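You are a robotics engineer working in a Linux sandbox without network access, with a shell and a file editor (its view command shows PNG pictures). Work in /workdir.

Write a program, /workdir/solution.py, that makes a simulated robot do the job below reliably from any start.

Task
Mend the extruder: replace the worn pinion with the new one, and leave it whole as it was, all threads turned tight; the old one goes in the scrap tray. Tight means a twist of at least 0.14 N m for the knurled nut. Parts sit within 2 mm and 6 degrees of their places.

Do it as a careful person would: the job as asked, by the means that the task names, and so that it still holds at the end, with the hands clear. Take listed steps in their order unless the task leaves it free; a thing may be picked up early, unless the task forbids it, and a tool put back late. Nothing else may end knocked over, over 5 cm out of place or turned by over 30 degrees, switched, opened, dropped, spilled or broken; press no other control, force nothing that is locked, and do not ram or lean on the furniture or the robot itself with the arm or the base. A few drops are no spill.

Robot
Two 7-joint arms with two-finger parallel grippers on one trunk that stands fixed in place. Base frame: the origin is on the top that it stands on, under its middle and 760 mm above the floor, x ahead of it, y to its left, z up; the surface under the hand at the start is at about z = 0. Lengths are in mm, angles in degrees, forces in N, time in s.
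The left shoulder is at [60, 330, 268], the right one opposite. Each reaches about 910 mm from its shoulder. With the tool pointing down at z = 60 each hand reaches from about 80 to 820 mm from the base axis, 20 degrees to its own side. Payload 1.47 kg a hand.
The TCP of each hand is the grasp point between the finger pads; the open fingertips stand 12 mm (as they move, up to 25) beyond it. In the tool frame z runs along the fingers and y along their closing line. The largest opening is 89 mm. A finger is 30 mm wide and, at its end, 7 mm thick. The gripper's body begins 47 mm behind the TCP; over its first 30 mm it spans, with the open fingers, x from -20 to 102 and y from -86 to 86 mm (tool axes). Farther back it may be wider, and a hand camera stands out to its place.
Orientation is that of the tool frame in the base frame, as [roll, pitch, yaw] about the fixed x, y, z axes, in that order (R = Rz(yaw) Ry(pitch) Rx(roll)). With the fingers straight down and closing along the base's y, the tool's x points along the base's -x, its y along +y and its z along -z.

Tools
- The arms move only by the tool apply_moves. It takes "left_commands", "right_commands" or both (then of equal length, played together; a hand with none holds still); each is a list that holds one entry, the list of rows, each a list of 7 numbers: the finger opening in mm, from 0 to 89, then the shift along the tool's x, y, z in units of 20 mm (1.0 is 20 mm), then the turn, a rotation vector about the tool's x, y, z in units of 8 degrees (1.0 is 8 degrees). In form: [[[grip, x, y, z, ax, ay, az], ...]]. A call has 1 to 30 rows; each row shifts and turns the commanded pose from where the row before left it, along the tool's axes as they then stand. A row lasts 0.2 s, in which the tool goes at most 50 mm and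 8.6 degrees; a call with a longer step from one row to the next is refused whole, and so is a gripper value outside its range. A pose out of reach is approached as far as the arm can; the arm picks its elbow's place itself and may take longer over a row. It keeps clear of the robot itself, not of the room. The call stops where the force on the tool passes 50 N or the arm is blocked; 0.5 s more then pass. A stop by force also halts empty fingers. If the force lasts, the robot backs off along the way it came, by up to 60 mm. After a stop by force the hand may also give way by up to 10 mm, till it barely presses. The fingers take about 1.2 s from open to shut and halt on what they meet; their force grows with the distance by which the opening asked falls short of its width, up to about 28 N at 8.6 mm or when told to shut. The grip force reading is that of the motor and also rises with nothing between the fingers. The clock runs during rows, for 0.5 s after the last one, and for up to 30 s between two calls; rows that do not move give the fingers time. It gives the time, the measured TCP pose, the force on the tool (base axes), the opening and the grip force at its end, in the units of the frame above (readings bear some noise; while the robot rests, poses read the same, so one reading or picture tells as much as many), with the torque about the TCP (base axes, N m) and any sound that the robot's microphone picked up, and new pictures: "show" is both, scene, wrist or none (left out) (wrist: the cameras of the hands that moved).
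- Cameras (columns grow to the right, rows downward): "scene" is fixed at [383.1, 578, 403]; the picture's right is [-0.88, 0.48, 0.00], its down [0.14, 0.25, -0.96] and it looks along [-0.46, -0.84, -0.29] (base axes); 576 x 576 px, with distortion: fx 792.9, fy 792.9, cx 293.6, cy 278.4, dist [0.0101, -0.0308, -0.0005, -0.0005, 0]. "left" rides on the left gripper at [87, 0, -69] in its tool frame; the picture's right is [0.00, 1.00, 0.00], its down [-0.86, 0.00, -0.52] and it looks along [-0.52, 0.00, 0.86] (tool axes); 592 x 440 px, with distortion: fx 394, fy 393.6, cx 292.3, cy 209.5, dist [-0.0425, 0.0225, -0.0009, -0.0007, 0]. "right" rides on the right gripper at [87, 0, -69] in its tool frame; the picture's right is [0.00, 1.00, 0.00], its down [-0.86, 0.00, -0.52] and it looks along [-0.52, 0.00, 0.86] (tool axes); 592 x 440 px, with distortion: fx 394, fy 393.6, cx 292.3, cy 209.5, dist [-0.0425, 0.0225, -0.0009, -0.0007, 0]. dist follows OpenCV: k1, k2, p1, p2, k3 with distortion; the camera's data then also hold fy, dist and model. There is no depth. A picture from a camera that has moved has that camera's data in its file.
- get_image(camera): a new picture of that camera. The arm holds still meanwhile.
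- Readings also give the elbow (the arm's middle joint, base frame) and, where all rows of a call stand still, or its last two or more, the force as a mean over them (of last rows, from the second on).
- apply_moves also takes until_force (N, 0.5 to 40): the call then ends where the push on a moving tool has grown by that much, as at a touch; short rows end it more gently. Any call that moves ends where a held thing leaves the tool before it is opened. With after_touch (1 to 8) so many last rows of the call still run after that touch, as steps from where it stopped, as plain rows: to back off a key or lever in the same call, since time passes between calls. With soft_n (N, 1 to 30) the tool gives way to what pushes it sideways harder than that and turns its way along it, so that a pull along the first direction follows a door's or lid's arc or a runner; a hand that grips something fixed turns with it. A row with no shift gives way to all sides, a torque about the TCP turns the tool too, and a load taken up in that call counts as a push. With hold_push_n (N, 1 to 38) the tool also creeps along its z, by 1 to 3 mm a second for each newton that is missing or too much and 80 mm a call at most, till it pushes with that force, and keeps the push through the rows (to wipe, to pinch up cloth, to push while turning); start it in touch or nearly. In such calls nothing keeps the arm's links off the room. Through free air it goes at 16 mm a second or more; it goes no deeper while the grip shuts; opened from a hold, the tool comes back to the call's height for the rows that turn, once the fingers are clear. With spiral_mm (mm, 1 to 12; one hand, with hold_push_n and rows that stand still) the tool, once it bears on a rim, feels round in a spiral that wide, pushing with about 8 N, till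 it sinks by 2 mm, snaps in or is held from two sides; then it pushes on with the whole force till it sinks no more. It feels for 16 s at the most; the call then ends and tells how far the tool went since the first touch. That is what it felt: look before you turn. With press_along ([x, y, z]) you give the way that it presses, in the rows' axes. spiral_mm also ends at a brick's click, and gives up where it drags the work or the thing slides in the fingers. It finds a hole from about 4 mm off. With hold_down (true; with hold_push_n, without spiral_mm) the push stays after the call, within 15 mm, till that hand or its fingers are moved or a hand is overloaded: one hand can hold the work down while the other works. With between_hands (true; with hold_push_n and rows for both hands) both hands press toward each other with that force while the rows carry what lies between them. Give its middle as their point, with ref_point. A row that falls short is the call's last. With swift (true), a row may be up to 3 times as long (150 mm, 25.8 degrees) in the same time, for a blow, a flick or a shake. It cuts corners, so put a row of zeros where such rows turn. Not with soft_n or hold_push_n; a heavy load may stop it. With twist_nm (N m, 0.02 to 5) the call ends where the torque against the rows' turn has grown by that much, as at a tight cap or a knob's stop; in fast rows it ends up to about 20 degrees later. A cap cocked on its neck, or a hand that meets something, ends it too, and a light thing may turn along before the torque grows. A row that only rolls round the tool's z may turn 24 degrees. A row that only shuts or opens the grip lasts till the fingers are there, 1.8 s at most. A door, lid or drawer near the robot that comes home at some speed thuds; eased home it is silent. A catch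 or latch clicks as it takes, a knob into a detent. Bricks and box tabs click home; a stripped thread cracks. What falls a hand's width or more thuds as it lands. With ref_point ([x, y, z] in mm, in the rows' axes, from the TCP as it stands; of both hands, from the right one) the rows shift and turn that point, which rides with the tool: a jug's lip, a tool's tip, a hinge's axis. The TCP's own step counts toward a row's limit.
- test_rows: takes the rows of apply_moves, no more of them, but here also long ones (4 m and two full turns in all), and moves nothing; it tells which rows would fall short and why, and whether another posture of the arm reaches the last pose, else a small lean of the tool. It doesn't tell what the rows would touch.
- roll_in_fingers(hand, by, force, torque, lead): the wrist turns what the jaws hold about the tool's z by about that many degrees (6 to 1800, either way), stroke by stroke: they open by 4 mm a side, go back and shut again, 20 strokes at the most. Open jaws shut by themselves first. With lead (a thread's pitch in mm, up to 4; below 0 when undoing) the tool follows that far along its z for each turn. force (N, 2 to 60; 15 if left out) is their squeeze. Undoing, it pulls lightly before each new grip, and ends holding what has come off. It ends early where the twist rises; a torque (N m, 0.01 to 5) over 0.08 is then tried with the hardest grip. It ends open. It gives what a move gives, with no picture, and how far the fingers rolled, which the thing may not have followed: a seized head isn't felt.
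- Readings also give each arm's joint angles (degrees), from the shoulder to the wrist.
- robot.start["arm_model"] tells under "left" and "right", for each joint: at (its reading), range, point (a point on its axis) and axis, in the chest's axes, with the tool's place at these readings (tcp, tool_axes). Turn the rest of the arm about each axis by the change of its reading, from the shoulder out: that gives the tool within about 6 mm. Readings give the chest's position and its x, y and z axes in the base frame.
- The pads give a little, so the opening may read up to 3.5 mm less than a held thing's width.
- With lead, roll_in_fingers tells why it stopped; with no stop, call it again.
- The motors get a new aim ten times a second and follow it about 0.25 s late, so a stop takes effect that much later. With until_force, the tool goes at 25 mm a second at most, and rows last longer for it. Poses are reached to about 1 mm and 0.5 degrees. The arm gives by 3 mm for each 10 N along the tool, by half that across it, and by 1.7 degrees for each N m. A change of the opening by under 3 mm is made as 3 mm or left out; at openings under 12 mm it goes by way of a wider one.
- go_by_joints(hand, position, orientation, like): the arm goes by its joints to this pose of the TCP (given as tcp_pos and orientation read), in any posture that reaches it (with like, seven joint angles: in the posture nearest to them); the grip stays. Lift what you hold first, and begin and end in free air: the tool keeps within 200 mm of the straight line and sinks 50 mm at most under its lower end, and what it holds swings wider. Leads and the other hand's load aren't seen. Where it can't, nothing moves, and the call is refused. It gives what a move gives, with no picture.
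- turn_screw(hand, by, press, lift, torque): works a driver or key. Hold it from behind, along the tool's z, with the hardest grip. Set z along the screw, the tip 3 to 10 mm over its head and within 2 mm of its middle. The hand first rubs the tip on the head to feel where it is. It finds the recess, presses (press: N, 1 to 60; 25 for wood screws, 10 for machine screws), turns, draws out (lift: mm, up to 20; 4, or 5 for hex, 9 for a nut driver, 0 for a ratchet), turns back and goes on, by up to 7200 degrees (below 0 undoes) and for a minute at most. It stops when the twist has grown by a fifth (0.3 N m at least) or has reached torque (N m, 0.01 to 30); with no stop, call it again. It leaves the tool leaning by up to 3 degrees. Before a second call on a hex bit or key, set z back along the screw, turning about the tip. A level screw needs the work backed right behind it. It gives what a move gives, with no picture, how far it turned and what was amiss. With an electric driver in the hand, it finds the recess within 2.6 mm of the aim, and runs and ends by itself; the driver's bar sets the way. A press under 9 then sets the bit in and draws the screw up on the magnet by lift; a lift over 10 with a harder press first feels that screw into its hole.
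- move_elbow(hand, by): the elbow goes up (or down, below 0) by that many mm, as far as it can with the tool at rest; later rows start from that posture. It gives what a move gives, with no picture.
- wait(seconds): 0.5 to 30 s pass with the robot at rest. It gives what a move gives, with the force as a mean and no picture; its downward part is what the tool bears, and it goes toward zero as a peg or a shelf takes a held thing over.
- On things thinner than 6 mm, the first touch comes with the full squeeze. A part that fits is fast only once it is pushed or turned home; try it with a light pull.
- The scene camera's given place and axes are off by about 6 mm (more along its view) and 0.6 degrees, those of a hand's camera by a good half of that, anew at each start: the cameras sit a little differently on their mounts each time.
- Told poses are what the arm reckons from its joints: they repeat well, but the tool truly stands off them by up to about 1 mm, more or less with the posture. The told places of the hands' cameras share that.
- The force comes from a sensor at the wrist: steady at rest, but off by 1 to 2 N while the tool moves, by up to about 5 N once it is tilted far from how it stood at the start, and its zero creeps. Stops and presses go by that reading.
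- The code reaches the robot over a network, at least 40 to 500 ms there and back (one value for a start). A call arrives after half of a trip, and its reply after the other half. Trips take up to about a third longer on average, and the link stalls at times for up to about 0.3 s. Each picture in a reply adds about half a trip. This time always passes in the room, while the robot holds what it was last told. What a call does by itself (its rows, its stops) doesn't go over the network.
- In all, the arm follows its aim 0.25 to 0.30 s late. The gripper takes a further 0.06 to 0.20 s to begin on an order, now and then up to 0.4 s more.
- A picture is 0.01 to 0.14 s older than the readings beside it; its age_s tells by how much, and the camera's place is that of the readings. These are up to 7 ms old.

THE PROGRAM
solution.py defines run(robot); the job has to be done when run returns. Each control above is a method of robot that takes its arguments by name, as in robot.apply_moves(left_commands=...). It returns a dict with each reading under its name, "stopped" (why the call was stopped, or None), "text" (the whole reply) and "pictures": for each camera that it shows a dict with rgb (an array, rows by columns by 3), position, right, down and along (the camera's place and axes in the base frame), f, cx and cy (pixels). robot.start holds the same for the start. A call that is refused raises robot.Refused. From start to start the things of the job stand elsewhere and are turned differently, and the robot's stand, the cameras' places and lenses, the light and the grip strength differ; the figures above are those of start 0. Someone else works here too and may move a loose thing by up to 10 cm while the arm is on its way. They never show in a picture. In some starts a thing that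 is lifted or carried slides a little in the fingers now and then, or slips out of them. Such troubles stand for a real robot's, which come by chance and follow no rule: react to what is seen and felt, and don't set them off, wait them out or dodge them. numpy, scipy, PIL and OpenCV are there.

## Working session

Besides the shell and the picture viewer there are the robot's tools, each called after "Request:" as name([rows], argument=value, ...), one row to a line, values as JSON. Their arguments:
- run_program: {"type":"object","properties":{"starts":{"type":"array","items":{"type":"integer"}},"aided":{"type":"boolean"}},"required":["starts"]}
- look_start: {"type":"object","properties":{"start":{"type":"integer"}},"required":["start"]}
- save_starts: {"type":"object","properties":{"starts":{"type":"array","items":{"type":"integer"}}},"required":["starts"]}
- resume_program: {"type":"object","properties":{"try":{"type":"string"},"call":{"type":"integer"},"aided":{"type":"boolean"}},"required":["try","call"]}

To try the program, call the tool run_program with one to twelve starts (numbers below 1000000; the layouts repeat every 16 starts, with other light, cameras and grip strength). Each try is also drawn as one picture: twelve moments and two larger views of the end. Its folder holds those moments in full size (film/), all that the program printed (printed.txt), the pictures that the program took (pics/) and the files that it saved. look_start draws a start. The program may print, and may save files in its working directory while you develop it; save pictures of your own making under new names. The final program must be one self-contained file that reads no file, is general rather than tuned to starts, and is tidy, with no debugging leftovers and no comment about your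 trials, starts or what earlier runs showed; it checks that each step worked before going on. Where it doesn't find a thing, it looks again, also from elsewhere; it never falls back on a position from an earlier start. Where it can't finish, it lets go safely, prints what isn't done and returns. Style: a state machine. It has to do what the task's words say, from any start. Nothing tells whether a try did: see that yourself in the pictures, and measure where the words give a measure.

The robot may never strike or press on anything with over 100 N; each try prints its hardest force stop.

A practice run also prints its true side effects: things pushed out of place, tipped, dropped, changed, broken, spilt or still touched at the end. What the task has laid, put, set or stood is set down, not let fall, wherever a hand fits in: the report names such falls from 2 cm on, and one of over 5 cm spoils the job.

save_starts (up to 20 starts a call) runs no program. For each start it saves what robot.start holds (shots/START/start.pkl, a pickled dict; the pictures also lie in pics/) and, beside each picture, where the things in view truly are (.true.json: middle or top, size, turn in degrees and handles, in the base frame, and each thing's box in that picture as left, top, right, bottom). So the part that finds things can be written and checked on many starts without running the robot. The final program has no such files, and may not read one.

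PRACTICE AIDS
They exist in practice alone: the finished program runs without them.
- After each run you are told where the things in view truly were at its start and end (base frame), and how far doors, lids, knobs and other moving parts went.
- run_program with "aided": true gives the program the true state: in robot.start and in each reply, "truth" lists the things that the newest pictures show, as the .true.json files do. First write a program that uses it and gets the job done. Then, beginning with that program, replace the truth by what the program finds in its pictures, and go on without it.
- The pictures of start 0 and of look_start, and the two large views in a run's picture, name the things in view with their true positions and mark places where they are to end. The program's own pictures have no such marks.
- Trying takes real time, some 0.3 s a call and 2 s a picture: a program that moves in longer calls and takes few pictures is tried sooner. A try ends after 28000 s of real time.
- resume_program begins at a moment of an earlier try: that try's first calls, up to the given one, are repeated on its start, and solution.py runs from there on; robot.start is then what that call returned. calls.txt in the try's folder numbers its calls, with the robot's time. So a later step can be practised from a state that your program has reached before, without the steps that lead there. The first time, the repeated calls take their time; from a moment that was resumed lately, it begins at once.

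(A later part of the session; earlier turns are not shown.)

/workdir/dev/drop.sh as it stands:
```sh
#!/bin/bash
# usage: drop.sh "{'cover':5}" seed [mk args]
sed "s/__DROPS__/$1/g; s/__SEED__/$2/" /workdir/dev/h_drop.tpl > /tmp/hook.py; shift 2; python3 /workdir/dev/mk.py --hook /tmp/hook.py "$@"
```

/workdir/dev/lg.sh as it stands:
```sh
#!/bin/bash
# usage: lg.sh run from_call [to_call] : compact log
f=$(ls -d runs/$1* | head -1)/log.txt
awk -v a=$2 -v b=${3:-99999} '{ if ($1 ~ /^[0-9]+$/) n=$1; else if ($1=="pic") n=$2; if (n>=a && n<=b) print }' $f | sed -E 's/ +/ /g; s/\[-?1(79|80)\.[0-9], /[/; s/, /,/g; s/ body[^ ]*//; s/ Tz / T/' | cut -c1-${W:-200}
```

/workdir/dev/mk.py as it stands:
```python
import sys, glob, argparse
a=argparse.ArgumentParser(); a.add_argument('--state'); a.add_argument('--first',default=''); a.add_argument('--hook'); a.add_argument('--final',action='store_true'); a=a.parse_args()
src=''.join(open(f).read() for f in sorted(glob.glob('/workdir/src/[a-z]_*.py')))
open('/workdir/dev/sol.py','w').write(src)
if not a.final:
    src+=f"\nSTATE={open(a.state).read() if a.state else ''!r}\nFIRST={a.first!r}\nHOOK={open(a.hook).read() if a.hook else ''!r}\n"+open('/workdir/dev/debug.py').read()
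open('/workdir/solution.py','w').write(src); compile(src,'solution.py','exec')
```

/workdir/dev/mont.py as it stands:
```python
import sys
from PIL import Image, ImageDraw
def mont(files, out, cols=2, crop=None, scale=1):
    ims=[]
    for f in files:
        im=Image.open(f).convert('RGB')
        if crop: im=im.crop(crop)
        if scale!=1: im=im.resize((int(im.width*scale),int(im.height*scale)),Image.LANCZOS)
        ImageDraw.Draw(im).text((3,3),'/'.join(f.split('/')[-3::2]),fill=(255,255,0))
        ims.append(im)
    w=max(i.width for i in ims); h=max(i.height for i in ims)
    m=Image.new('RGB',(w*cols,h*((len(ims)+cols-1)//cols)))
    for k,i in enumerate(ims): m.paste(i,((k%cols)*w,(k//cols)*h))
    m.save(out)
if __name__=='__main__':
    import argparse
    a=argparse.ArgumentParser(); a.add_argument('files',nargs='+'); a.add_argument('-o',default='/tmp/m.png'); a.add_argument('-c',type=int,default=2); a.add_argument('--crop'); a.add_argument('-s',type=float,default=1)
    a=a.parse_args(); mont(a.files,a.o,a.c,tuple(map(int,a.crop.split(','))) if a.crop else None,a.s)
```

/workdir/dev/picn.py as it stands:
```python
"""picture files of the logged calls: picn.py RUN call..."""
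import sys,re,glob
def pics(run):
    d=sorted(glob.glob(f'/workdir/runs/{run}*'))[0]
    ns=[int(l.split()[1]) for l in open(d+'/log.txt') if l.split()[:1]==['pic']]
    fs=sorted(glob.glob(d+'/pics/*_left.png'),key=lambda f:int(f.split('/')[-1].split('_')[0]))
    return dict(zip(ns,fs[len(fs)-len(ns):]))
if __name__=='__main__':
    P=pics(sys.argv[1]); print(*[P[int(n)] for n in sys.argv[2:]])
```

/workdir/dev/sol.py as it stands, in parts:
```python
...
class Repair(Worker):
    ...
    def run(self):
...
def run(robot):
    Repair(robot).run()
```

Request:
run_program(starts=[128,138,141,139], aided=true)

```text
start 128: the program crashed; ended at 0 s after 0 calls; force stops 0; side effects: none; picture: runs/030_start128/film.png
truly, at the start (base frame, mm): idler roller middle [132.0, -86.0, 58.0], turned -90.0 degrees; pinion middle [199.0, -37.0, 9.0], turned 158.0 degrees; extruder cover middle [132.0, -73.0, 72.0], turned -90.0 degrees; knurled nut middle [132.0, -43.0, 83.0], turned -90.0 degrees; knurled nut middle [132.0, -103.0, 83.0], turned -90.0 degrees; worn pinion middle [132.0, -70.0, 59.0], turned -90.0 degrees; charger front sprung contact middle [485.0, -112.0, 32.0], slid to -0.0 (shut 0.0, open 7.0); cell charger test button middle [440.0, -175.0, 38.0], slid to -0.0 (shut 0.0, open 3.0); test cradle clamp middle [300.0, -243.0, 87.0], turned to 105.0 degrees (shut 0.0, open 105.0); plywood tag middle [345.0, -20.0, 3.0], turned -96.0 degrees; charger rear sprung contact middle [525.0, -112.0, 32.0], slid to -0.0 (shut 0.0, open 7.0); lithium cell middle [311.0, -141.0, 9.0], turned -85.0 degrees; cell charger middle [485.0, -145.0, 21.0], turned -90.0 degrees; drill charging dock middle [485.0, -5.0, 12.0], turned -90.0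 degrees; cell charger power switch middle [445.0, -197.0, 16.0], turned to -12.0 degrees (shut -12.0, open 12.0); driver board middle [255.0, -10.0, 4.0], turned -82.0 degrees
truly, at the end (base frame, mm): idler roller middle [132.0, -86.0, 58.0], turned -90.0 degrees; pinion middle [199.0, -37.0, 9.0], turned 158.0 degrees; extruder cover middle [132.0, -73.0, 72.0], turned -90.0 degrees; knurled nut middle [132.0, -43.0, 83.0], turned -90.0 degrees; knurled nut middle [132.0, -103.0, 83.0], turned -90.0 degrees; worn pinion middle [132.0, -70.0, 59.0], turned -90.0 degrees; charger front sprung contact middle [485.0, -112.0, 32.0], slid to -0.0 (shut 0.0, open 7.0); cell charger test button middle [440.0, -175.0, 38.0], slid to -0.0 (shut 0.0, open 3.0); test cradle clamp middle [300.0, -243.0, 87.0], turned to 105.0 degrees (shut 0.0, open 105.0); plywood tag middle [345.0, -20.0, 3.0], turned -96.0 degrees; charger rear sprung contact middle [525.0, -112.0, 32.0], slid to -0.0 (shut 0.0, open 7.0); lithium cell middle [311.0, -141.0, 9.0], turned -85.0 degrees; cell charger middle [485.0, -145.0, 21.0], turned -90.0 degrees; drill charging dock middle [485.0, -5.0, 12.0], turned -90.0 degrees; cell charger power switch middle [445.0, -197.0, 16.0], turned to -12.0 degrees (shut -12.0, open 12.0); driver board middle [255.0, -10.0, 4.0], turned -82.0 degrees
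truly, parts that move: charger front sprung contact slides from 0 (shut) to 7 (open) mm: -0 at the start, -0 to -0 on the way, -0 at the end; cell charger test button slides from 0 (shut) to 3 (open) mm: -0 at the start, -0 to -0 on the way, -0 at the end; test cradle clamp turns from 0 (shut) to 105 (open) degrees: 105 at the start, 105 to 105 on the way, 105 at the end; charger rear sprung contact slides from 0 (shut) to 7 (open) mm: -0 at the start, -0 to -0 on the way, -0 at the end; cell charger power switch turns from -12 (shut) to 12 (open) degrees: -12 at the start, -12 to -12 on the way, -12 at the end
Traceback (most recent call last):
  File "solution.py", line 1802, in run
    try: job.run()
         ~~~~~~~^^
  File "solution.py", line 1352, in run
    state = getattr(self, "on_" + state.name.lower())()
  File "solution.py", line 1772, in g
    n = self.hand.robot.n; LOG('==', name, 'call', n, 't', self.hand.robot.t)
                           ~~~^^^^^^^^^^^^^^^^^^^^^^^^^^^^^^^^^^^^^^^^^^^^^^^
  File "solution.py", line 1760, in LOG
    def LOG(*a): print(*a, file=_log, flush=True)
                 ~~~~~^^^^^^^^^^^^^^^^^^^^^^^^^^^
TypeError: <lambda>() got an unexpected keyword argument 'file'

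During handling of the above exception, another exception occurred:

Traceback (most recent call last):
  File "solution.py", line 1804, in run
    print(traceback.format_exc()[-900:]); LOG(traceback.format_exc())
    ~~~~~^^^^^^^^^^^^^^^^^^^^^^^^^^^^^^^
  File "<string>", line 2, in <lambda>
  File "solution.py", line 1760, in LOG
    def LOG(*a): print(*a, file=_log, flush=True)
                 ~~~~~^^^^^^^^^^^^^^^^^^^^^^^^^^^
TypeError: <lambda>() got an unexpected keyword argument 'file'

start 138: the program crashed; ended at 0 s after 0 calls; force stops 0; side effects: none; picture: runs/030_start138/film.png
truly, at the start (base frame, mm): idler roller middle [132.0, -36.0, 58.0], turned -90.0 degrees; pinion middle [175.0, 104.0, 9.0], turned -54.0 degrees; extruder cover middle [132.0, -23.0, 72.0], turned -90.0 degrees; knurled nut middle [132.0, 7.0, 83.0], turned -90.0 degrees; knurled nut middle [132.0, -53.0, 83.0], turned -90.0 degrees; worn pinion middle [132.0, -20.0, 59.0], turned -90.0 degrees; scrap top [129.0, -163.0, 4.0], turned -115.0 degrees; bench power supply middle [481.0, -260.0, 75.0], turned -90.0 degrees; bench power supply volts dial middle [394.0, -238.0, 62.0], turned to 0.0 degrees (shut 0.0, open 270.0); bench power supply power switch middle [398.0, -300.0, 64.0], turned to -12.0 degrees (shut -12.0, open 12.0); small monitor power switch middle [565.0, 145.0, 109.0], turned to -12.0 degrees (shut -12.0, open 12.0); test cradle clamp middle [300.0, -193.0, 87.0], turned to 105.0 degrees (shut 0.0, open 105.0); soldering station power switch middle [310.0, 196.0, 59.0], turned to -12.0 degrees (shut -12.0, open 12.0); plywood tag middle [345.0, 30.0, 3.0], turned -96.0 degrees; drill charging dock middle [485.0, 45.0, 12.0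], turned -90.0 degrees; charger front sprung contact middle [485.0, -63.0, 32.0], slid to -0.0 (shut 0.0, open 7.0)
truly, at the end (base frame, mm): idler roller middle [132.0, -36.0, 58.0], turned -90.0 degrees; pinion middle [175.0, 104.0, 9.0], turned -54.0 degrees; extruder cover middle [132.0, -23.0, 72.0], turned -90.0 degrees; knurled nut middle [132.0, 7.0, 83.0], turned -90.0 degrees; knurled nut middle [132.0, -53.0, 83.0], turned -90.0 degrees; worn pinion middle [132.0, -20.0, 59.0], turned -90.0 degrees; scrap top [129.0, -163.0, 4.0], turned -115.0 degrees; bench power supply middle [481.0, -260.0, 75.0], turned -90.0 degrees; bench power supply volts dial middle [394.0, -238.0, 62.0], turned to 0.0 degrees (shut 0.0, open 270.0); bench power supply power switch middle [398.0, -300.0, 64.0], turned to -12.0 degrees (shut -12.0, open 12.0); small monitor power switch middle [565.0, 145.0, 109.0], turned to -12.0 degrees (shut -12.0, open 12.0); test cradle clamp middle [300.0, -193.0, 87.0], turned to 105.0 degrees (shut 0.0, open 105.0); soldering station power switch middle [310.0, 196.0, 59.0], turned to -12.0 degrees (shut -12.0, open 12.0); plywood tag middle [345.0, 30.0, 3.0], turned -96.0 degrees; drill charging dock middle [485.0, 45.0, 12.0], turned -90.0 degrees; charger front sprung contact middle [485.0, -63.0, 32.0], slid to -0.0 (shut 0.0, open 7.0)
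truly, parts that move: bench power supply volts dial turns from 0 (shut) to 270 (open) degrees: 0 at the start, 0 to 0 on the way, 0 at the end; bench power supply power switch turns from -12 (shut) to 12 (open) degrees: -12 at the start, -12 to -12 on the way, -12 at the end; small monitor power switch turns from -12 (shut) to 12 (open) degrees: -12 at the start, -12 to -12 on the way, -12 at the end; test cradle clamp turns from 0 (shut) to 105 (open) degrees: 105 at the start, 105 to 105 on the way, 105 at the end; soldering station power switch turns from -12 (shut) to 12 (open) degrees: -12 at the start, -12 to -12 on the way, -12 at the end; charger front sprung contact slides from 0 (shut) to 7 (open) mm: -0 at the start, -0 to -0 on the way, -0 at the end
Traceback (most recent call last):
  File "solution.py", line 1802, in run
    try: job.run()
         ~~~~~~~^^
  File "solution.py", line 1352, in run
    state = getattr(self, "on_" + state.name.lower())()
  File "solution.py", line 1772, in g
    n = self.hand.robot.n; LOG('==', name, 'call', n, 't', self.hand.robot.t)
                           ~~~^^^^^^^^^^^^^^^^^^^^^^^^^^^^^^^^^^^^^^^^^^^^^^^
  File "solution.py", line 1760, in LOG
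    def LOG(*a): print(*a, file=_log, flush=True)
                 ~~~~~^^^^^^^^^^^^^^^^^^^^^^^^^^^
TypeError: <lambda>() got an unexpected keyword argument 'file'

During handling of the above exception, another exception occurred:

Traceback (most recent call last):
  File "solution.py", line 1804, in run
    print(traceback.format_exc()[-900:]); LOG(traceback.format_exc())
    ~~~~~^^^^^^^^^^^^^^^^^^^^^^^^^^^^^^^
  File "<string>", line 2, in <lambda>
  File "solution.py", line 1760, in LOG
    def LOG(*a): print(*a, file=_log, flush=True)
                 ~~~~~^^^^^^^^^^^^^^^^^^^^^^^^^^^
TypeError: <lambda>() got an unexpected keyword argument 'file'

start 141: the program crashed; ended at 0 s after 0 calls; force stops 0; side effects: none; picture: runs/030_start141/film.png
truly, at the start (base frame, mm): idler roller middle [132.0, -36.0, 58.0], turned -90.0 degrees; extruder cover middle [132.0, -23.0, 72.0], turned -90.0 degrees; knurled nut middle [132.0, 7.0, 83.0], turned -90.0 degrees; knurled nut middle [132.0, -53.0, 83.0], turned -90.0 degrees; worn pinion middle [132.0, -20.0, 59.0], turned -90.0 degrees; scrap top [62.0, -179.0, 4.0], turned -75.0 degrees; small monitor power switch middle [565.0, 145.0, 109.0], turned to -12.0 degrees (shut -12.0, open 12.0); test cradle clamp middle [300.0, -193.0, 87.0], turned to 105.0 degrees (shut 0.0, open 105.0); bench power supply volts dial middle [394.0, -238.0, 62.0], turned to 0.0 degrees (shut 0.0, open 270.0); bench power supply power switch middle [398.0, -300.0, 64.0], turned to -12.0 degrees (shut -12.0, open 12.0); bench power supply middle [481.0, -260.0, 75.0], turned -90.0 degrees; black banana plug middle [343.0, -240.0, 33.0], turned -90.0 degrees; red banana plug middle [343.0, -280.0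, 33.0], turned -90.0 degrees; black test lead middle [362.0, -199.0, 15.0]; cell charger test button middle [440.0, -125.0, 38.0], slid to -0.0 (shut 0.0, open 3.0); red test lead middle [361.0, -321.0, 15.0]
truly, at the end (base frame, mm): idler roller middle [132.0, -36.0, 58.0], turned -90.0 degrees; extruder cover middle [132.0, -23.0, 72.0], turned -90.0 degrees; knurled nut middle [132.0, 7.0, 83.0], turned -90.0 degrees; knurled nut middle [132.0, -53.0, 83.0], turned -90.0 degrees; worn pinion middle [132.0, -20.0, 59.0], turned -90.0 degrees; scrap top [62.0, -179.0, 4.0], turned -75.0 degrees; small monitor power switch middle [565.0, 145.0, 109.0], turned to -12.0 degrees (shut -12.0, open 12.0); test cradle clamp middle [300.0, -193.0, 87.0], turned to 105.0 degrees (shut 0.0, open 105.0); bench power supply volts dial middle [394.0, -238.0, 62.0], turned to 0.0 degrees (shut 0.0, open 270.0); bench power supply power switch middle [398.0, -300.0, 64.0], turned to -12.0 degrees (shut -12.0, open 12.0); bench power supply middle [481.0, -260.0, 75.0], turned -90.0 degrees; black banana plug middle [343.0, -240.0, 33.0], turned -90.0 degrees; red banana plug middle [343.0, -280.0, 33.0], turned -90.0 degrees; black test lead middle [362.0, -199.0, 15.0]; cell charger test button middle [440.0, -125.0, 38.0], slid to -0.0 (shut 0.0, open 3.0); red test lead middle [361.0, -321.0, 15.0]
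truly, parts that move: small monitor power switch turns from -12 (shut) to 12 (open) degrees: -12 at the start, -12 to -12 on the way, -12 at the end; test cradle clamp turns from 0 (shut) to 105 (open) degrees: 105 at the start, 105 to 105 on the way, 105 at the end; bench power supply volts dial turns from 0 (shut) to 270 (open) degrees: 0 at the start, 0 to 0 on the way, 0 at the end; bench power supply power switch turns from -12 (shut) to 12 (open) degrees: -12 at the start, -12 to -12 on the way, -12 at the end; cell charger test button slides from 0 (shut) to 3 (open) mm: -0 at the start, -0 to -0 on the way, -0 at the end
Traceback (most recent call last):
  File "solution.py", line 1802, in run
    try: job.run()
         ~~~~~~~^^
  File "solution.py", line 1352, in run
    state = getattr(self, "on_" + state.name.lower())()
  File "solution.py", line 1772, in g
    n = self.hand.robot.n; LOG('==', name, 'call', n, 't', self.hand.robot.t)
                           ~~~^^^^^^^^^^^^^^^^^^^^^^^^^^^^^^^^^^^^^^^^^^^^^^^
  File "solution.py", line 1760, in LOG
    def LOG(*a): print(*a, file=_log, flush=True)
                 ~~~~~^^^^^^^^^^^^^^^^^^^^^^^^^^^
TypeError: <lambda>() got an unexpected keyword argument 'file'

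During handling of the above exception, another exception occurred:

Traceback (most recent call last):
  File "solution.py", line 1804, in run
    print(traceback.format_exc()[-900:]); LOG(traceback.format_exc())
    ~~~~~^^^^^^^^^^^^^^^^^^^^^^^^^^^^^^^
  File "<string>", line 2, in <lambda>
  File "solution.py", line 1760, in LOG
    def LOG(*a): print(*a, file=_log, flush=True)
                 ~~~~~^^^^^^^^^^^^^^^^^^^^^^^^^^^
TypeError: <lambda>() got an unexpected keyword argument 'file'

start 139: the program crashed; ended at 0 s after 0 calls; force stops 0; side effects: none; picture: runs/030_start139/film.png
truly, at the start (base frame, mm): idler roller middle [132.0, -86.0, 58.0], turned -90.0 degrees; pinion middle [245.0, -65.0, 9.0], turned 126.0 degrees; extruder cover middle [132.0, -73.0, 72.0], turned -90.0 degrees; knurled nut middle [132.0, -43.0, 83.0], turned -90.0 degrees; knurled nut middle [132.0, -103.0, 83.0], turned -90.0 degrees; worn pinion middle [132.0, -70.0, 59.0], turned -90.0 degrees; charger front sprung contact middle [485.0, -112.0, 32.0], slid to -0.0 (shut 0.0, open 7.0); plywood tag middle [345.0, -20.0, 3.0], turned -96.0 degrees; cell charger test button middle [440.0, -175.0, 38.0], slid to -0.0 (shut 0.0, open 3.0); drill charging dock middle [485.0, -5.0, 12.0], turned -90.0 degrees; charger rear sprung contact middle [525.0, -112.0, 32.0], slid to -0.0 (shut 0.0, open 7.0); test cradle clamp middle [300.0, -243.0, 87.0], turned to 105.0 degrees (shut 0.0, open 105.0); soldering station power switch middle [310.0, 146.0, 59.0], turned to -12.0 degrees (shut -12.0, open 12.0); cell charger middle [485.0, -145.0, 21.0], turned -90.0 degrees; lithium cell middle [311.0, -141.0, 9.0], turned -85.0 degrees; bench power supply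 power switch middle [398.0, -350.0, 64.0], turned to -12.0 degrees (shut -12.0, open 12.0)
truly, at the end (base frame, mm): idler roller middle [132.0, -86.0, 58.0], turned -90.0 degrees; pinion middle [245.0, -65.0, 9.0], turned 126.0 degrees; extruder cover middle [132.0, -73.0, 72.0], turned -90.0 degrees; knurled nut middle [132.0, -43.0, 83.0], turned -90.0 degrees; knurled nut middle [132.0, -103.0, 83.0], turned -90.0 degrees; worn pinion middle [132.0, -70.0, 59.0], turned -90.0 degrees; charger front sprung contact middle [485.0, -112.0, 32.0], slid to -0.0 (shut 0.0, open 7.0); plywood tag middle [345.0, -20.0, 3.0], turned -96.0 degrees; cell charger test button middle [440.0, -175.0, 38.0], slid to -0.0 (shut 0.0, open 3.0); drill charging dock middle [485.0, -5.0, 12.0], turned -90.0 degrees; charger rear sprung contact middle [525.0, -112.0, 32.0], slid to -0.0 (shut 0.0, open 7.0); test cradle clamp middle [300.0, -243.0, 87.0], turned to 105.0 degrees (shut 0.0, open 105.0); soldering station power switch middle [310.0, 146.0, 59.0], turned to -12.0 degrees (shut -12.0, open 12.0); cell charger middle [485.0, -145.0, 21.0], turned -90.0 degrees; lithium cell middle [311.0, -141.0, 9.0], turned -85.0 degrees; bench power supply power switch middle [398.0, -350.0, 64.0], turned to -12.0 degrees (shut -12.0, open 12.0)
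truly, parts that move: charger front sprung contact slides from 0 (shut) to 7 (open) mm: -0 at the start, -0 to -0 on the way, -0 at the end; cell charger test button slides from 0 (shut) to 3 (open) mm: -0 at the start, -0 to -0 on the way, -0 at the end; charger rear sprung contact slides from 0 (shut) to 7 (open) mm: -0 at the start, -0 to -0 on the way, -0 at the end; test cradle clamp turns from 0 (shut) to 105 (open) degrees: 105 at the start, 105 to 105 on the way, 105 at the end; soldering station power switch turns from -12 (shut) to 12 (open) degrees: -12 at the start, -12 to -12 on the way, -12 at the end; bench power supply power switch turns from -12 (shut) to 12 (open) degrees: -12 at the start, -12 to -12 on the way, -12 at the end
Traceback (most recent call last):
  File "solution.py", line 1802, in run
    try: job.run()
         ~~~~~~~^^
  File "solution.py", line 1352, in run
    state = getattr(self, "on_" + state.name.lower())()
  File "solution.py", line 1772, in g
    n = self.hand.robot.n; LOG('==', name, 'call', n, 't', self.hand.robot.t)
                           ~~~^^^^^^^^^^^^^^^^^^^^^^^^^^^^^^^^^^^^^^^^^^^^^^^
  File "solution.py", line 1760, in LOG
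    def LOG(*a): print(*a, file=_log, flush=True)
                 ~~~~~^^^^^^^^^^^^^^^^^^^^^^^^^^^
TypeError: <lambda>() got an unexpected keyword argument 'file'

During handling of the above exception, another exception occurred:

Traceback (most recent call last):
  File "solution.py", line 1804, in run
    print(traceback.format_exc()[-900:]); LOG(traceback.format_exc())
    ~~~~~^^^^^^^^^^^^^^^^^^^^^^^^^^^^^^^
  File "<string>", line 2, in <lambda>
  File "solution.py", line 1760, in LOG
    def LOG(*a): print(*a, file=_log, flush=True)
                 ~~~~~^^^^^^^^^^^^^^^^^^^^^^^^^^^
TypeError: <lambda>() got an unexpected keyword argument 'file'
```

```bash
cd /workdir && sed -i '2d' dev/h_drop.tpl && sed -i '2i print = lambda *a, **k: _log.write(" ".join(map(str, a)) + "\\n") and _log.flush()' dev/h_drop.tpl && head -4 dev/h_drop.tpl && rm -rf runs/030_* && dev/drop.sh "{'cover':3,'nut':4,'new pinion':3,'worn pinion':2}" 2
```

```text
import random
print = lambda *a, **k: _log.write(" ".join(map(str, a)) + "\n") and _log.flush()
MOST_SETBACKS = 8 + sum(__DROPS__.values())
DROPS = __DROPS__
```

Request:
run_program(starts=[128,138,139], aided=true)

```text
start 128: the program ran to its end; ended at 7094 s after 4765 calls; force stops 0; side effects: ex worn was dropped, not set down; picture: runs/031_start128/film.png
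truly, at the start (base frame, mm): idler roller middle [132.0, -86.0, 58.0], turned -90.0 degrees; pinion middle [199.0, -37.0, 9.0], turned 158.0 degrees; extruder cover middle [132.0, -73.0, 72.0], turned -90.0 degrees; knurled nut middle [132.0, -43.0, 83.0], turned -90.0 degrees; knurled nut middle [132.0, -103.0, 83.0], turned -90.0 degrees; worn pinion middle [132.0, -70.0, 59.0], turned -90.0 degrees; charger front sprung contact middle [485.0, -112.0, 32.0], slid to -0.0 (shut 0.0, open 7.0); cell charger test button middle [440.0, -175.0, 38.0], slid to -0.0 (shut 0.0, open 3.0); test cradle clamp middle [300.0, -243.0, 87.0], turned to 105.0 degrees (shut 0.0, open 105.0); plywood tag middle [345.0, -20.0, 3.0], turned -96.0 degrees; charger rear sprung contact middle [525.0, -112.0, 32.0], slid to -0.0 (shut 0.0, open 7.0); lithium cell middle [311.0, -141.0, 9.0], turned -85.0 degrees; cell charger middle [485.0, -145.0, 21.0], turned -90.0 degrees; drill charging dock middle [485.0, -5.0, 12.0], turned -90.0 degrees; cell charger power switch middle [445.0, -197.0, 16.0], turned to -12.0 degrees (shut -12.0, open 12.0); driver board middle [255.0, -10.0, 4.0], turned -82.0 degrees
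truly, at the end (base frame, mm): idler roller middle [132.0, -86.0, 58.0], turned -89.0 degrees; pinion middle [199.0, -37.0, 9.0], turned 158.0 degrees; extruder cover middle [187.0, 112.0, 4.0], turned 91.0 degrees; knurled nut middle [60.0, -121.0, 7.0], turned -133.0 degrees; knurled nut middle [198.0, -83.0, 7.0], turned 20.0 degrees; worn pinion middle [153.0, -383.0, 9.0], turned 15.0 degrees; driver board middle [255.0, -10.0, 4.0], turned -82.0 degrees; solder reel middle [262.0, 90.0, 36.0], turned -90.0 degrees; extruder body middle [132.0, -73.0, 45.0], turned -89.0 degrees; plywood tag middle [345.0, -20.0, 3.0], turned -96.0 degrees; lithium cell middle [248.0, -131.0, 9.0], turned -85.0 degrees; lithium cell middle [311.0, -141.0, 9.0], turned -85.0 degrees; flux brush middle [215.0, -210.0, 10.0], turned -90.0 degrees; test cradle clamp middle [300.0, -243.0, 87.0], turned to 105.0 degrees (shut 0.0, open 105.0); soldering station middle [374.0, 190.0, 45.0], turned -90.0 degrees; drill charging dock middle [485.0, -5.0, 12.0], turned -90.0 degrees
truly, parts that move: charger front sprung contact slides from 0 (shut) to 7 (open) mm: -0 at the start, -0 to -0 on the way, -0 at the end; cell charger test button slides from 0 (shut) to 3 (open) mm: -0 at the start, -0 to -0 on the way, -0 at the end; test cradle clamp turns from 0 (shut) to 105 (open) degrees: 105 at the start, 105 to 105 on the way, 105 at the end; charger rear sprung contact slides from 0 (shut) to 7 (open) mm: -0 at the start, -0 to -0 on the way, -0 at the end; cell charger power switch turns from -12 (shut) to 12 (open) degrees: -12 at the start, -12 to -12 on the way, -12 at the end; soldering station power switch turns from -12 (shut) to 12 (open) degrees: -12 at the start, -12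 to -12 on the way, -12 at the end; soldering station heat dial turns from 0 (shut) to 180 (open) degrees: 0 at the start, 0 to 0 on the way, 0 at the end

start 138: the program ran to its end; ended at 1602 s after 893 calls; force stops 0; side effects: ex worn was dropped, not set down; picture: runs/031_start138/film.png
truly, at the start (base frame, mm): idler roller middle [132.0, -36.0, 58.0], turned -90.0 degrees; pinion middle [175.0, 104.0, 9.0], turned -54.0 degrees; extruder cover middle [132.0, -23.0, 72.0], turned -90.0 degrees; knurled nut middle [132.0, 7.0, 83.0], turned -90.0 degrees; knurled nut middle [132.0, -53.0, 83.0], turned -90.0 degrees; worn pinion middle [132.0, -20.0, 59.0], turned -90.0 degrees; scrap top [129.0, -163.0, 4.0], turned -115.0 degrees; bench power supply middle [481.0, -260.0, 75.0], turned -90.0 degrees; bench power supply volts dial middle [394.0, -238.0, 62.0], turned to 0.0 degrees (shut 0.0, open 270.0); bench power supply power switch middle [398.0, -300.0, 64.0], turned to -12.0 degrees (shut -12.0, open 12.0); small monitor power switch middle [565.0, 145.0, 109.0], turned to -12.0 degrees (shut -12.0, open 12.0); test cradle clamp middle [300.0, -193.0, 87.0], turned to 105.0 degrees (shut 0.0, open 105.0); soldering station power switch middle [310.0, 196.0, 59.0], turned to -12.0 degrees (shut -12.0, open 12.0); plywood tag middle [345.0, 30.0, 3.0], turned -96.0 degrees; drill charging dock middle [485.0, 45.0, 12.0], turned -90.0 degrees; charger front sprung contact middle [485.0, -63.0, 32.0], slid to -0.0 (shut 0.0, open 7.0)
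truly, at the end (base frame, mm): idler roller middle [132.0, -36.0, 58.0], turned -90.0 degrees; pinion middle [203.0, 26.0, 9.0], turned 109.0 degrees; extruder cover middle [15.0, -131.0, 4.0], turned -90.0 degrees; knurled nut middle [195.0, 43.0, 7.0], turned 51.0 degrees; knurled nut middle [228.0, -45.0, 7.0], turned 2.0 degrees; worn pinion middle [227.0, -73.0, 8.0], turned 31.0 degrees; scrap top [128.0, -169.0, 4.0], turned -115.0 degrees; heat gun middle [325.0, -735.0, 97.0], turned -90.0 degrees; spliced lead middle [260.0, -600.0, 4.0], turned -80.0 degrees; small monitor middle [565.0, 355.0, 160.0], turned -90.0 degrees; tweezers middle [220.0, -535.0, 3.0], turned -2.0 degrees; soldering station middle [374.0, 240.0, 45.0], turned -90.0 degrees; solder reel middle [262.0, 140.0, 36.0], turned -90.0 degrees; wire reel middle [365.0, -600.0, 14.0], turned -50.0 degrees
truly, parts that move: bench power supply volts dial turns from 0 (shut) to 270 (open) degrees: 0 at the start, 0 to 0 on the way, 0 at the end; bench power supply power switch turns from -12 (shut) to 12 (open) degrees: -12 at the start, -12 to -12 on the way, -12 at the end; small monitor power switch turns from -12 (shut) to 12 (open) degrees: -12 at the start, -12 to -12 on the way, -12 at the end; test cradle clamp turns from 0 (shut) to 105 (open) degrees: 105 at the start, 105 to 105 on the way, 105 at the end; soldering station power switch turns from -12 (shut) to 12 (open) degrees: -12 at the start, -12 to -12 on the way, -12 at the end; charger front sprung contact slides from 0 (shut) to 7 (open) mm: -0 at the start, -0 to -0 on the way, -0 at the end; cell charger test button slides from 0 (shut) to 3 (open) mm: -0 at the start, -0 to -0 on the way, -0 at the end; charger rear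 sprung contact slides from 0 (shut) to 7 (open) mm: -0 at the start, -0 to -0 on the way, -0 at the end

start 139: the program ran to its end; ended at 796 s after 634 calls; force stops 0; side effects: none; picture: runs/031_start139/film.png
truly, at the start (base frame, mm): idler roller middle [132.0, -86.0, 58.0], turned -90.0 degrees; pinion middle [245.0, -65.0, 9.0], turned 126.0 degrees; extruder cover middle [132.0, -73.0, 72.0], turned -90.0 degrees; knurled nut middle [132.0, -43.0, 83.0], turned -90.0 degrees; knurled nut middle [132.0, -103.0, 83.0], turned -90.0 degrees; worn pinion middle [132.0, -70.0, 59.0], turned -90.0 degrees; charger front sprung contact middle [485.0, -112.0, 32.0], slid to -0.0 (shut 0.0, open 7.0); plywood tag middle [345.0, -20.0, 3.0], turned -96.0 degrees; cell charger test button middle [440.0, -175.0, 38.0], slid to -0.0 (shut 0.0, open 3.0); drill charging dock middle [485.0, -5.0, 12.0], turned -90.0 degrees; charger rear sprung contact middle [525.0, -112.0, 32.0], slid to -0.0 (shut 0.0, open 7.0); test cradle clamp middle [300.0, -243.0, 87.0], turned to 105.0 degrees (shut 0.0, open 105.0); soldering station power switch middle [310.0, 146.0, 59.0], turned to -12.0 degrees (shut -12.0, open 12.0); cell charger middle [485.0, -145.0, 21.0], turned -90.0 degrees; lithium cell middle [311.0, -141.0, 9.0], turned -85.0 degrees; bench power supply power switch middle [398.0, -350.0, 64.0], turned to -12.0 degrees (shut -12.0, open 12.0)
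truly, at the end (base frame, mm): idler roller middle [132.0, -87.0, 58.0], turned -90.0 degrees; pinion middle [153.0, -61.0, 58.0], turned -112.0 degrees; extruder cover middle [182.0, 28.0, 4.0], turned 75.0 degrees; knurled nut middle [199.0, -56.0, 7.0], turned 19.0 degrees; knurled nut middle [204.0, -110.0, 7.0], turned 4.0 degrees; worn pinion middle [203.0, -113.0, 23.0], turned -104.0 degrees; extruder body middle [132.0, -73.0, 45.0], turned -90.0 degrees; lithium cell middle [248.0, -131.0, 9.0], turned -85.0 degrees; flux brush middle [215.0, -210.0, 10.0], turned -90.0 degrees; scrap tray middle [76.0, -202.0, 11.0], turned -101.0 degrees; driver board middle [255.0, -10.0, 4.0], turned -82.0 degrees; test cradle clamp middle [300.0, -243.0, 87.0], turned to 105.0 degrees (shut 0.0, open 105.0); lithium cell middle [311.0, -141.0, 9.0], turned -85.0 degrees; solder reel middle [262.0, 90.0, 36.0], turned -90.0 degrees; plywood tag middle [345.0, -20.0, 3.0], turned -96.0 degrees; black test lead middle [362.0, -249.0, 15.0]
truly, parts that move: charger front sprung contact slides from 0 (shut) to 7 (open) mm: -0 at the start, -0 to -0 on the way, -0 at the end; cell charger test button slides from 0 (shut) to 3 (open) mm: -0 at the start, -0 to -0 on the way, -0 at the end; charger rear sprung contact slides from 0 (shut) to 7 (open) mm: -0 at the start, -0 to -0 on the way, -0 at the end; test cradle clamp turns from 0 (shut) to 105 (open) degrees: 105 at the start, 105 to 105 on the way, 105 at the end; soldering station power switch turns from -12 (shut) to 12 (open) degrees: -12 at the start, -12 to -12 on the way, -12 at the end; bench power supply power switch turns from -12 (shut) to 12 (open) degrees: -12 at the start, -12 to -12 on the way, -12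 at the end; soldering station heat dial turns from 0 (shut) to 180 (open) degrees: 0 at the start, 0 to 0 on the way, 0 at the end
```

```bash
cd /workdir; python3 dev/drops.py 031 | cut -c1-230 | awk '{k=$0; sub(/!![0-9]+/,"",k); if (k!=p) print; p=k}' | head -60
```

```text
031_start128

  call 197 t 394.8 DROP worn wornp[153,-383,9]15/0 I-L I-L I-L I+L 
      !!293 on_scrap_worn Blocked("the hand was stopped on its way: stopped in row 4 (left hand): the force on the tool ch I-L I-L I-L I-L I+L C- I-L I-L I-L I-L I+L I-L I-L I-L I-L I-L I-L 
      !!781 on_scrap_worn Trouble('the worn pinion is not to be found') I+L I+L I-L I+L I+L I-L I-L I+L I-L I-L I-L I-L I-L 
      !!1137 on_scrap_worn Trouble('the worn pinion is not to be found') I+L I-L I-L I-L I-L I-L I-L 
      !!1362 on_scrap_worn Trouble('the worn pinion is not to be found') I+L I-L I-L I-L I-L I+L I-L I-L I-L I-L I-L 
      !!1663 on_scrap_worn Trouble('the worn pinion is not to be found') I+L I+L I-L I-L I-L I-L I-L 
      !!1858 on_scrap_worn Trouble('the worn pinion is not to be found') I+L I-L I-L I-L I-L I-L 
      !!2050 on_scrap_worn Trouble('the worn pinion is not to be found') I+L I-L I+L I-L I-L I-L I+L C- I-L I-L I-L I+L I-L I+L C- I+L C- 
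      !!2420 on_scrap_worn Trouble('the worn pinion could not be picked up') I+L 
      !!2450 on_scrap_worn Blocked("the hand was stopped on its way: stopped in row 5 (left hand): the force on the tool ch C- 
      !!2469 on_scrap_worn Blocked("the hand was stopped on its way: stopped in row 5 (left hand): the force on the tool ch I+L I+L C- I+L C- I+L I+L 
      !!2591 on_scrap_worn Trouble('the worn pinion could not be picked up') I-L I-L I-L I+L I+L I+L 
      !!2741 on_scrap_worn Blocked("the hand was stopped on its way: stopped in row 5 (left hand): the force on the tool ch I+L I+L C- I+L I+L C- I-L I-L I-L I-L 
      !!2941 on_scrap_worn Trouble('the worn pinion is not to be found') I+L I+L C- I+L I+L C- I-L I-L I-L I-L I-L 
      !!3197 on_scrap_worn Trouble('the worn pinion is not to be found') I+L I+L C- I+L C- I+L I+L 
      !!3350 on_scrap_worn Blocked("the hand was stopped on its way: stopped in row 7 (left hand): the force on the tool ch I-L I+L I-L I-L I-L I-L I-L 
      !!3568 on_scrap_worn Trouble('the worn pinion is not to be found') I+L I+L I-L I+L I-L I-L I-L I-L I-L 
      !!3830 on_scrap_worn Trouble('the worn pinion is not to be found') I+L I+L I+L I-L I-L I-L I+L I+L I-L I-L I-L I+L I-L I-L I-L I-L I-L 
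      !!4318 on_scrap_worn Trouble('the worn pinion is not to be found') I+L I-L I+L I-L I-L I-L I-L I-L 
      !!4514 on_scrap_worn Trouble('the worn pinion is not to be found') I+L I+L I-L I-L I-L I+L C- I+L I+L C- I+L I+L 
      !!4763 on_scrap_worn Trouble('the worn pinion could not be picked up') 
031_start138

  call 236 t 461.9 DROP worn wornp[227,-73,8]31/90 I-L I-L I-L I-L 
      !!314 on_retrieve Trouble('the worn pinion is not to be found') C+ 
  call 334 t 628.6 DROP new pinion[202,29,9]111/0 I+ C- C- C- C- C- C- 
      !!409 on_fit_pinion Trouble('the new pinion could not be picked up') C- C- C- C- C- C- 
      !!732 on_fit_pinion Trouble('the new pinion could not be picked up') C- C- C- I+ C- I+ C- 
      !!808 on_fit_pinion Trouble('the new pinion could not be picked up') C- C- C- C- C- C- 
      !!864 on_fit_pinion Trouble('the new pinion could not be picked up') C- C- 
      !!884 on_fit_pinion Trouble('there is no clear pose for the hand') 
031_start139

  call 260 t 400.6 DROP worn wornp[203,-113,23]-104/0 
      !!302 on_retrieve Trouble('the worn pinion is not to be found') C+ 
  call 322 t 481.8 DROP new pinion[155,-60,58]-111/90 I-L I+L 
      !!364 on_retrieve Blocked("the hand was stopped on its way: stopped in row 2 (left hand): the force on the tool chan C- C- 
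      !!404 on_fit_pinion Blocked("the hand was stopped on its way: stopped in row 2 (left hand): the force on the tool ch 
      !!444 on_fit_pinion Blocked("the hand was stopped on its way: stopped in row 2 (left hand): the force on the tool ch C- 
      !!471 on_fit_pinion Blocked("the hand was stopped on its way: stopped in row 2 (left hand): the force on the tool ch 
      !!506 on_fit_pinion Blocked("the hand was stopped on its way: stopped in row 2 (left hand): the force on the tool ch C- 
      !!528 on_fit_pinion Blocked("the hand was stopped on its way: stopped in row 2 (left hand): the force on the tool ch 
      !!553 on_fit_pinion Blocked("the hand was stopped on its way: stopped in row 2 (left hand): the force on the tool ch C- 
      !!574 on_fit_pinion Blocked("the hand was stopped on its way: stopped in row 2 (left hand): the force on the tool ch 
      !!608 on_fit_pinion Blocked("the hand was stopped on its way: stopped in row 2 (left hand): the force on the tool ch C- 
      !!633 on_fit_pinion Blocked("the hand was stopped on its way: stopped in row 2 (left hand): the force on the tool ch 
```

```bash
cd /workdir && grep "inspect.*True" runs/031_start128/log.txt | sed -E 's/.*pinion (\[[^]]*\]).*/\1/' | tr -d '.' | tr -s ' ' | sort | uniq -c | sort -rn | awk '{printf "%s ", $0} END {print ""}' | tr -s ' ' | cut -c1-700; grep "guesses" runs/031_start138/log.txt | sed -n 2,4p | sed -E 's/.*-> //'; W=210 dev/lg.sh 031_start139 345 366 | sed -E "s/ (cover|knurle|wornp|scrap|body)\[[^ ]*//g" | tail -14; python3 - <<'E'
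import sys,subprocess; sys.path.insert(0,'/workdir/dev')
from picn import pics
fs=[]
for r,n0,k in (('031_start128',197,0),('031_start138',236,0),('031_start138',334,2),('031_start139',322,4)):
    P=pics(r); ns=[n for n in sorted(P) if n>n0][k:k+3]; fs+=[P[n] for n in ns]
subprocess.run(['python3','dev/mont.py',*fs,'-c','3','-s','0.75'])
E
```

```text
 19 [193 -47 0] 15 [193 -48 0] 12 [195 -47 0] 12 [194 -47 0] 1 [1989 -369 0 ] 1 [195 -48 0] 1 [194 -49 0] 1 [191 -53 0] 
[[173. 106.   0.] [252.  52.   0.] [256.  25.   0.]]
[[161.   9.  76.] [131. -37.  50.] [248.  65.   0.]]
[[195.  43.   0.] [250.  69.   0.] [128. -37.  50.]]
 pic 361 pinion[155,-60,58]-111/90
 sight <new pinion [154. -60. 50.] -23.0 lying hold [-0.1 0.2 24.6]> -> True
 362 537.9 7 [138.6,-53.3,103.2] [-29.9,-22.8] F [0.0,0.8,-0.5] T-0.06 w 27.9 J7 61.3 {'until_force': 7} 
 pic 363 pinion[155,-60,58]-111/90
 sight <new pinion [154. -59. 50.] -23.0 lying hold [-0.1 0.2 24.6]> -> True
 364 539.3 2 [139.6,-53.7,102.3] [-30.0,-22.8] F [0.5,0.3,0.0] T-0.04 w 27.9 J7 61.4 {'until_force': 7} stopped in row 2 (left hand): the force on the tool changed by as much as was asked; the commanded pose no
!! pick Blocked("the hand was stopped on its way: stopped in row 2 (left hand): the force on the tool changed by as much as was asked; the commanded pose now lies on the row's line,as far along as the tool got"
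!! on_retrieve Blocked("the hand was stopped on its way: stopped in row 2 (left hand): the force on the tool changed by as much as was asked; the commanded pose now lies on the row's line,as far along as the to
Setback while trying to retrieve a part that is not in its place: the hand was stopped on its way: stopped in row 2 (left hand): the force on the tool changed by as much as was asked; the commanded pose now lie
== on_recover call 364 t 539.3
 365 540.7 4 [120.4,-45.8,136.9] [-30.0,-22.8] F [0.2,1.0,-0.8] T-0.07 w 27.9 J7 60.1 
 on_recover -> State.FIT_PINION
== on_fit_pinion call 365 t 540.7
 choose [13] 28.00 60 -> [P([151. -57.7 80.7] -23 30) [P([120.4 -45.8 136.9] -23 30) P([123.4 -46. 132.6] -23 30) P([123.4 -46. 132.6] -23 30)]]
```

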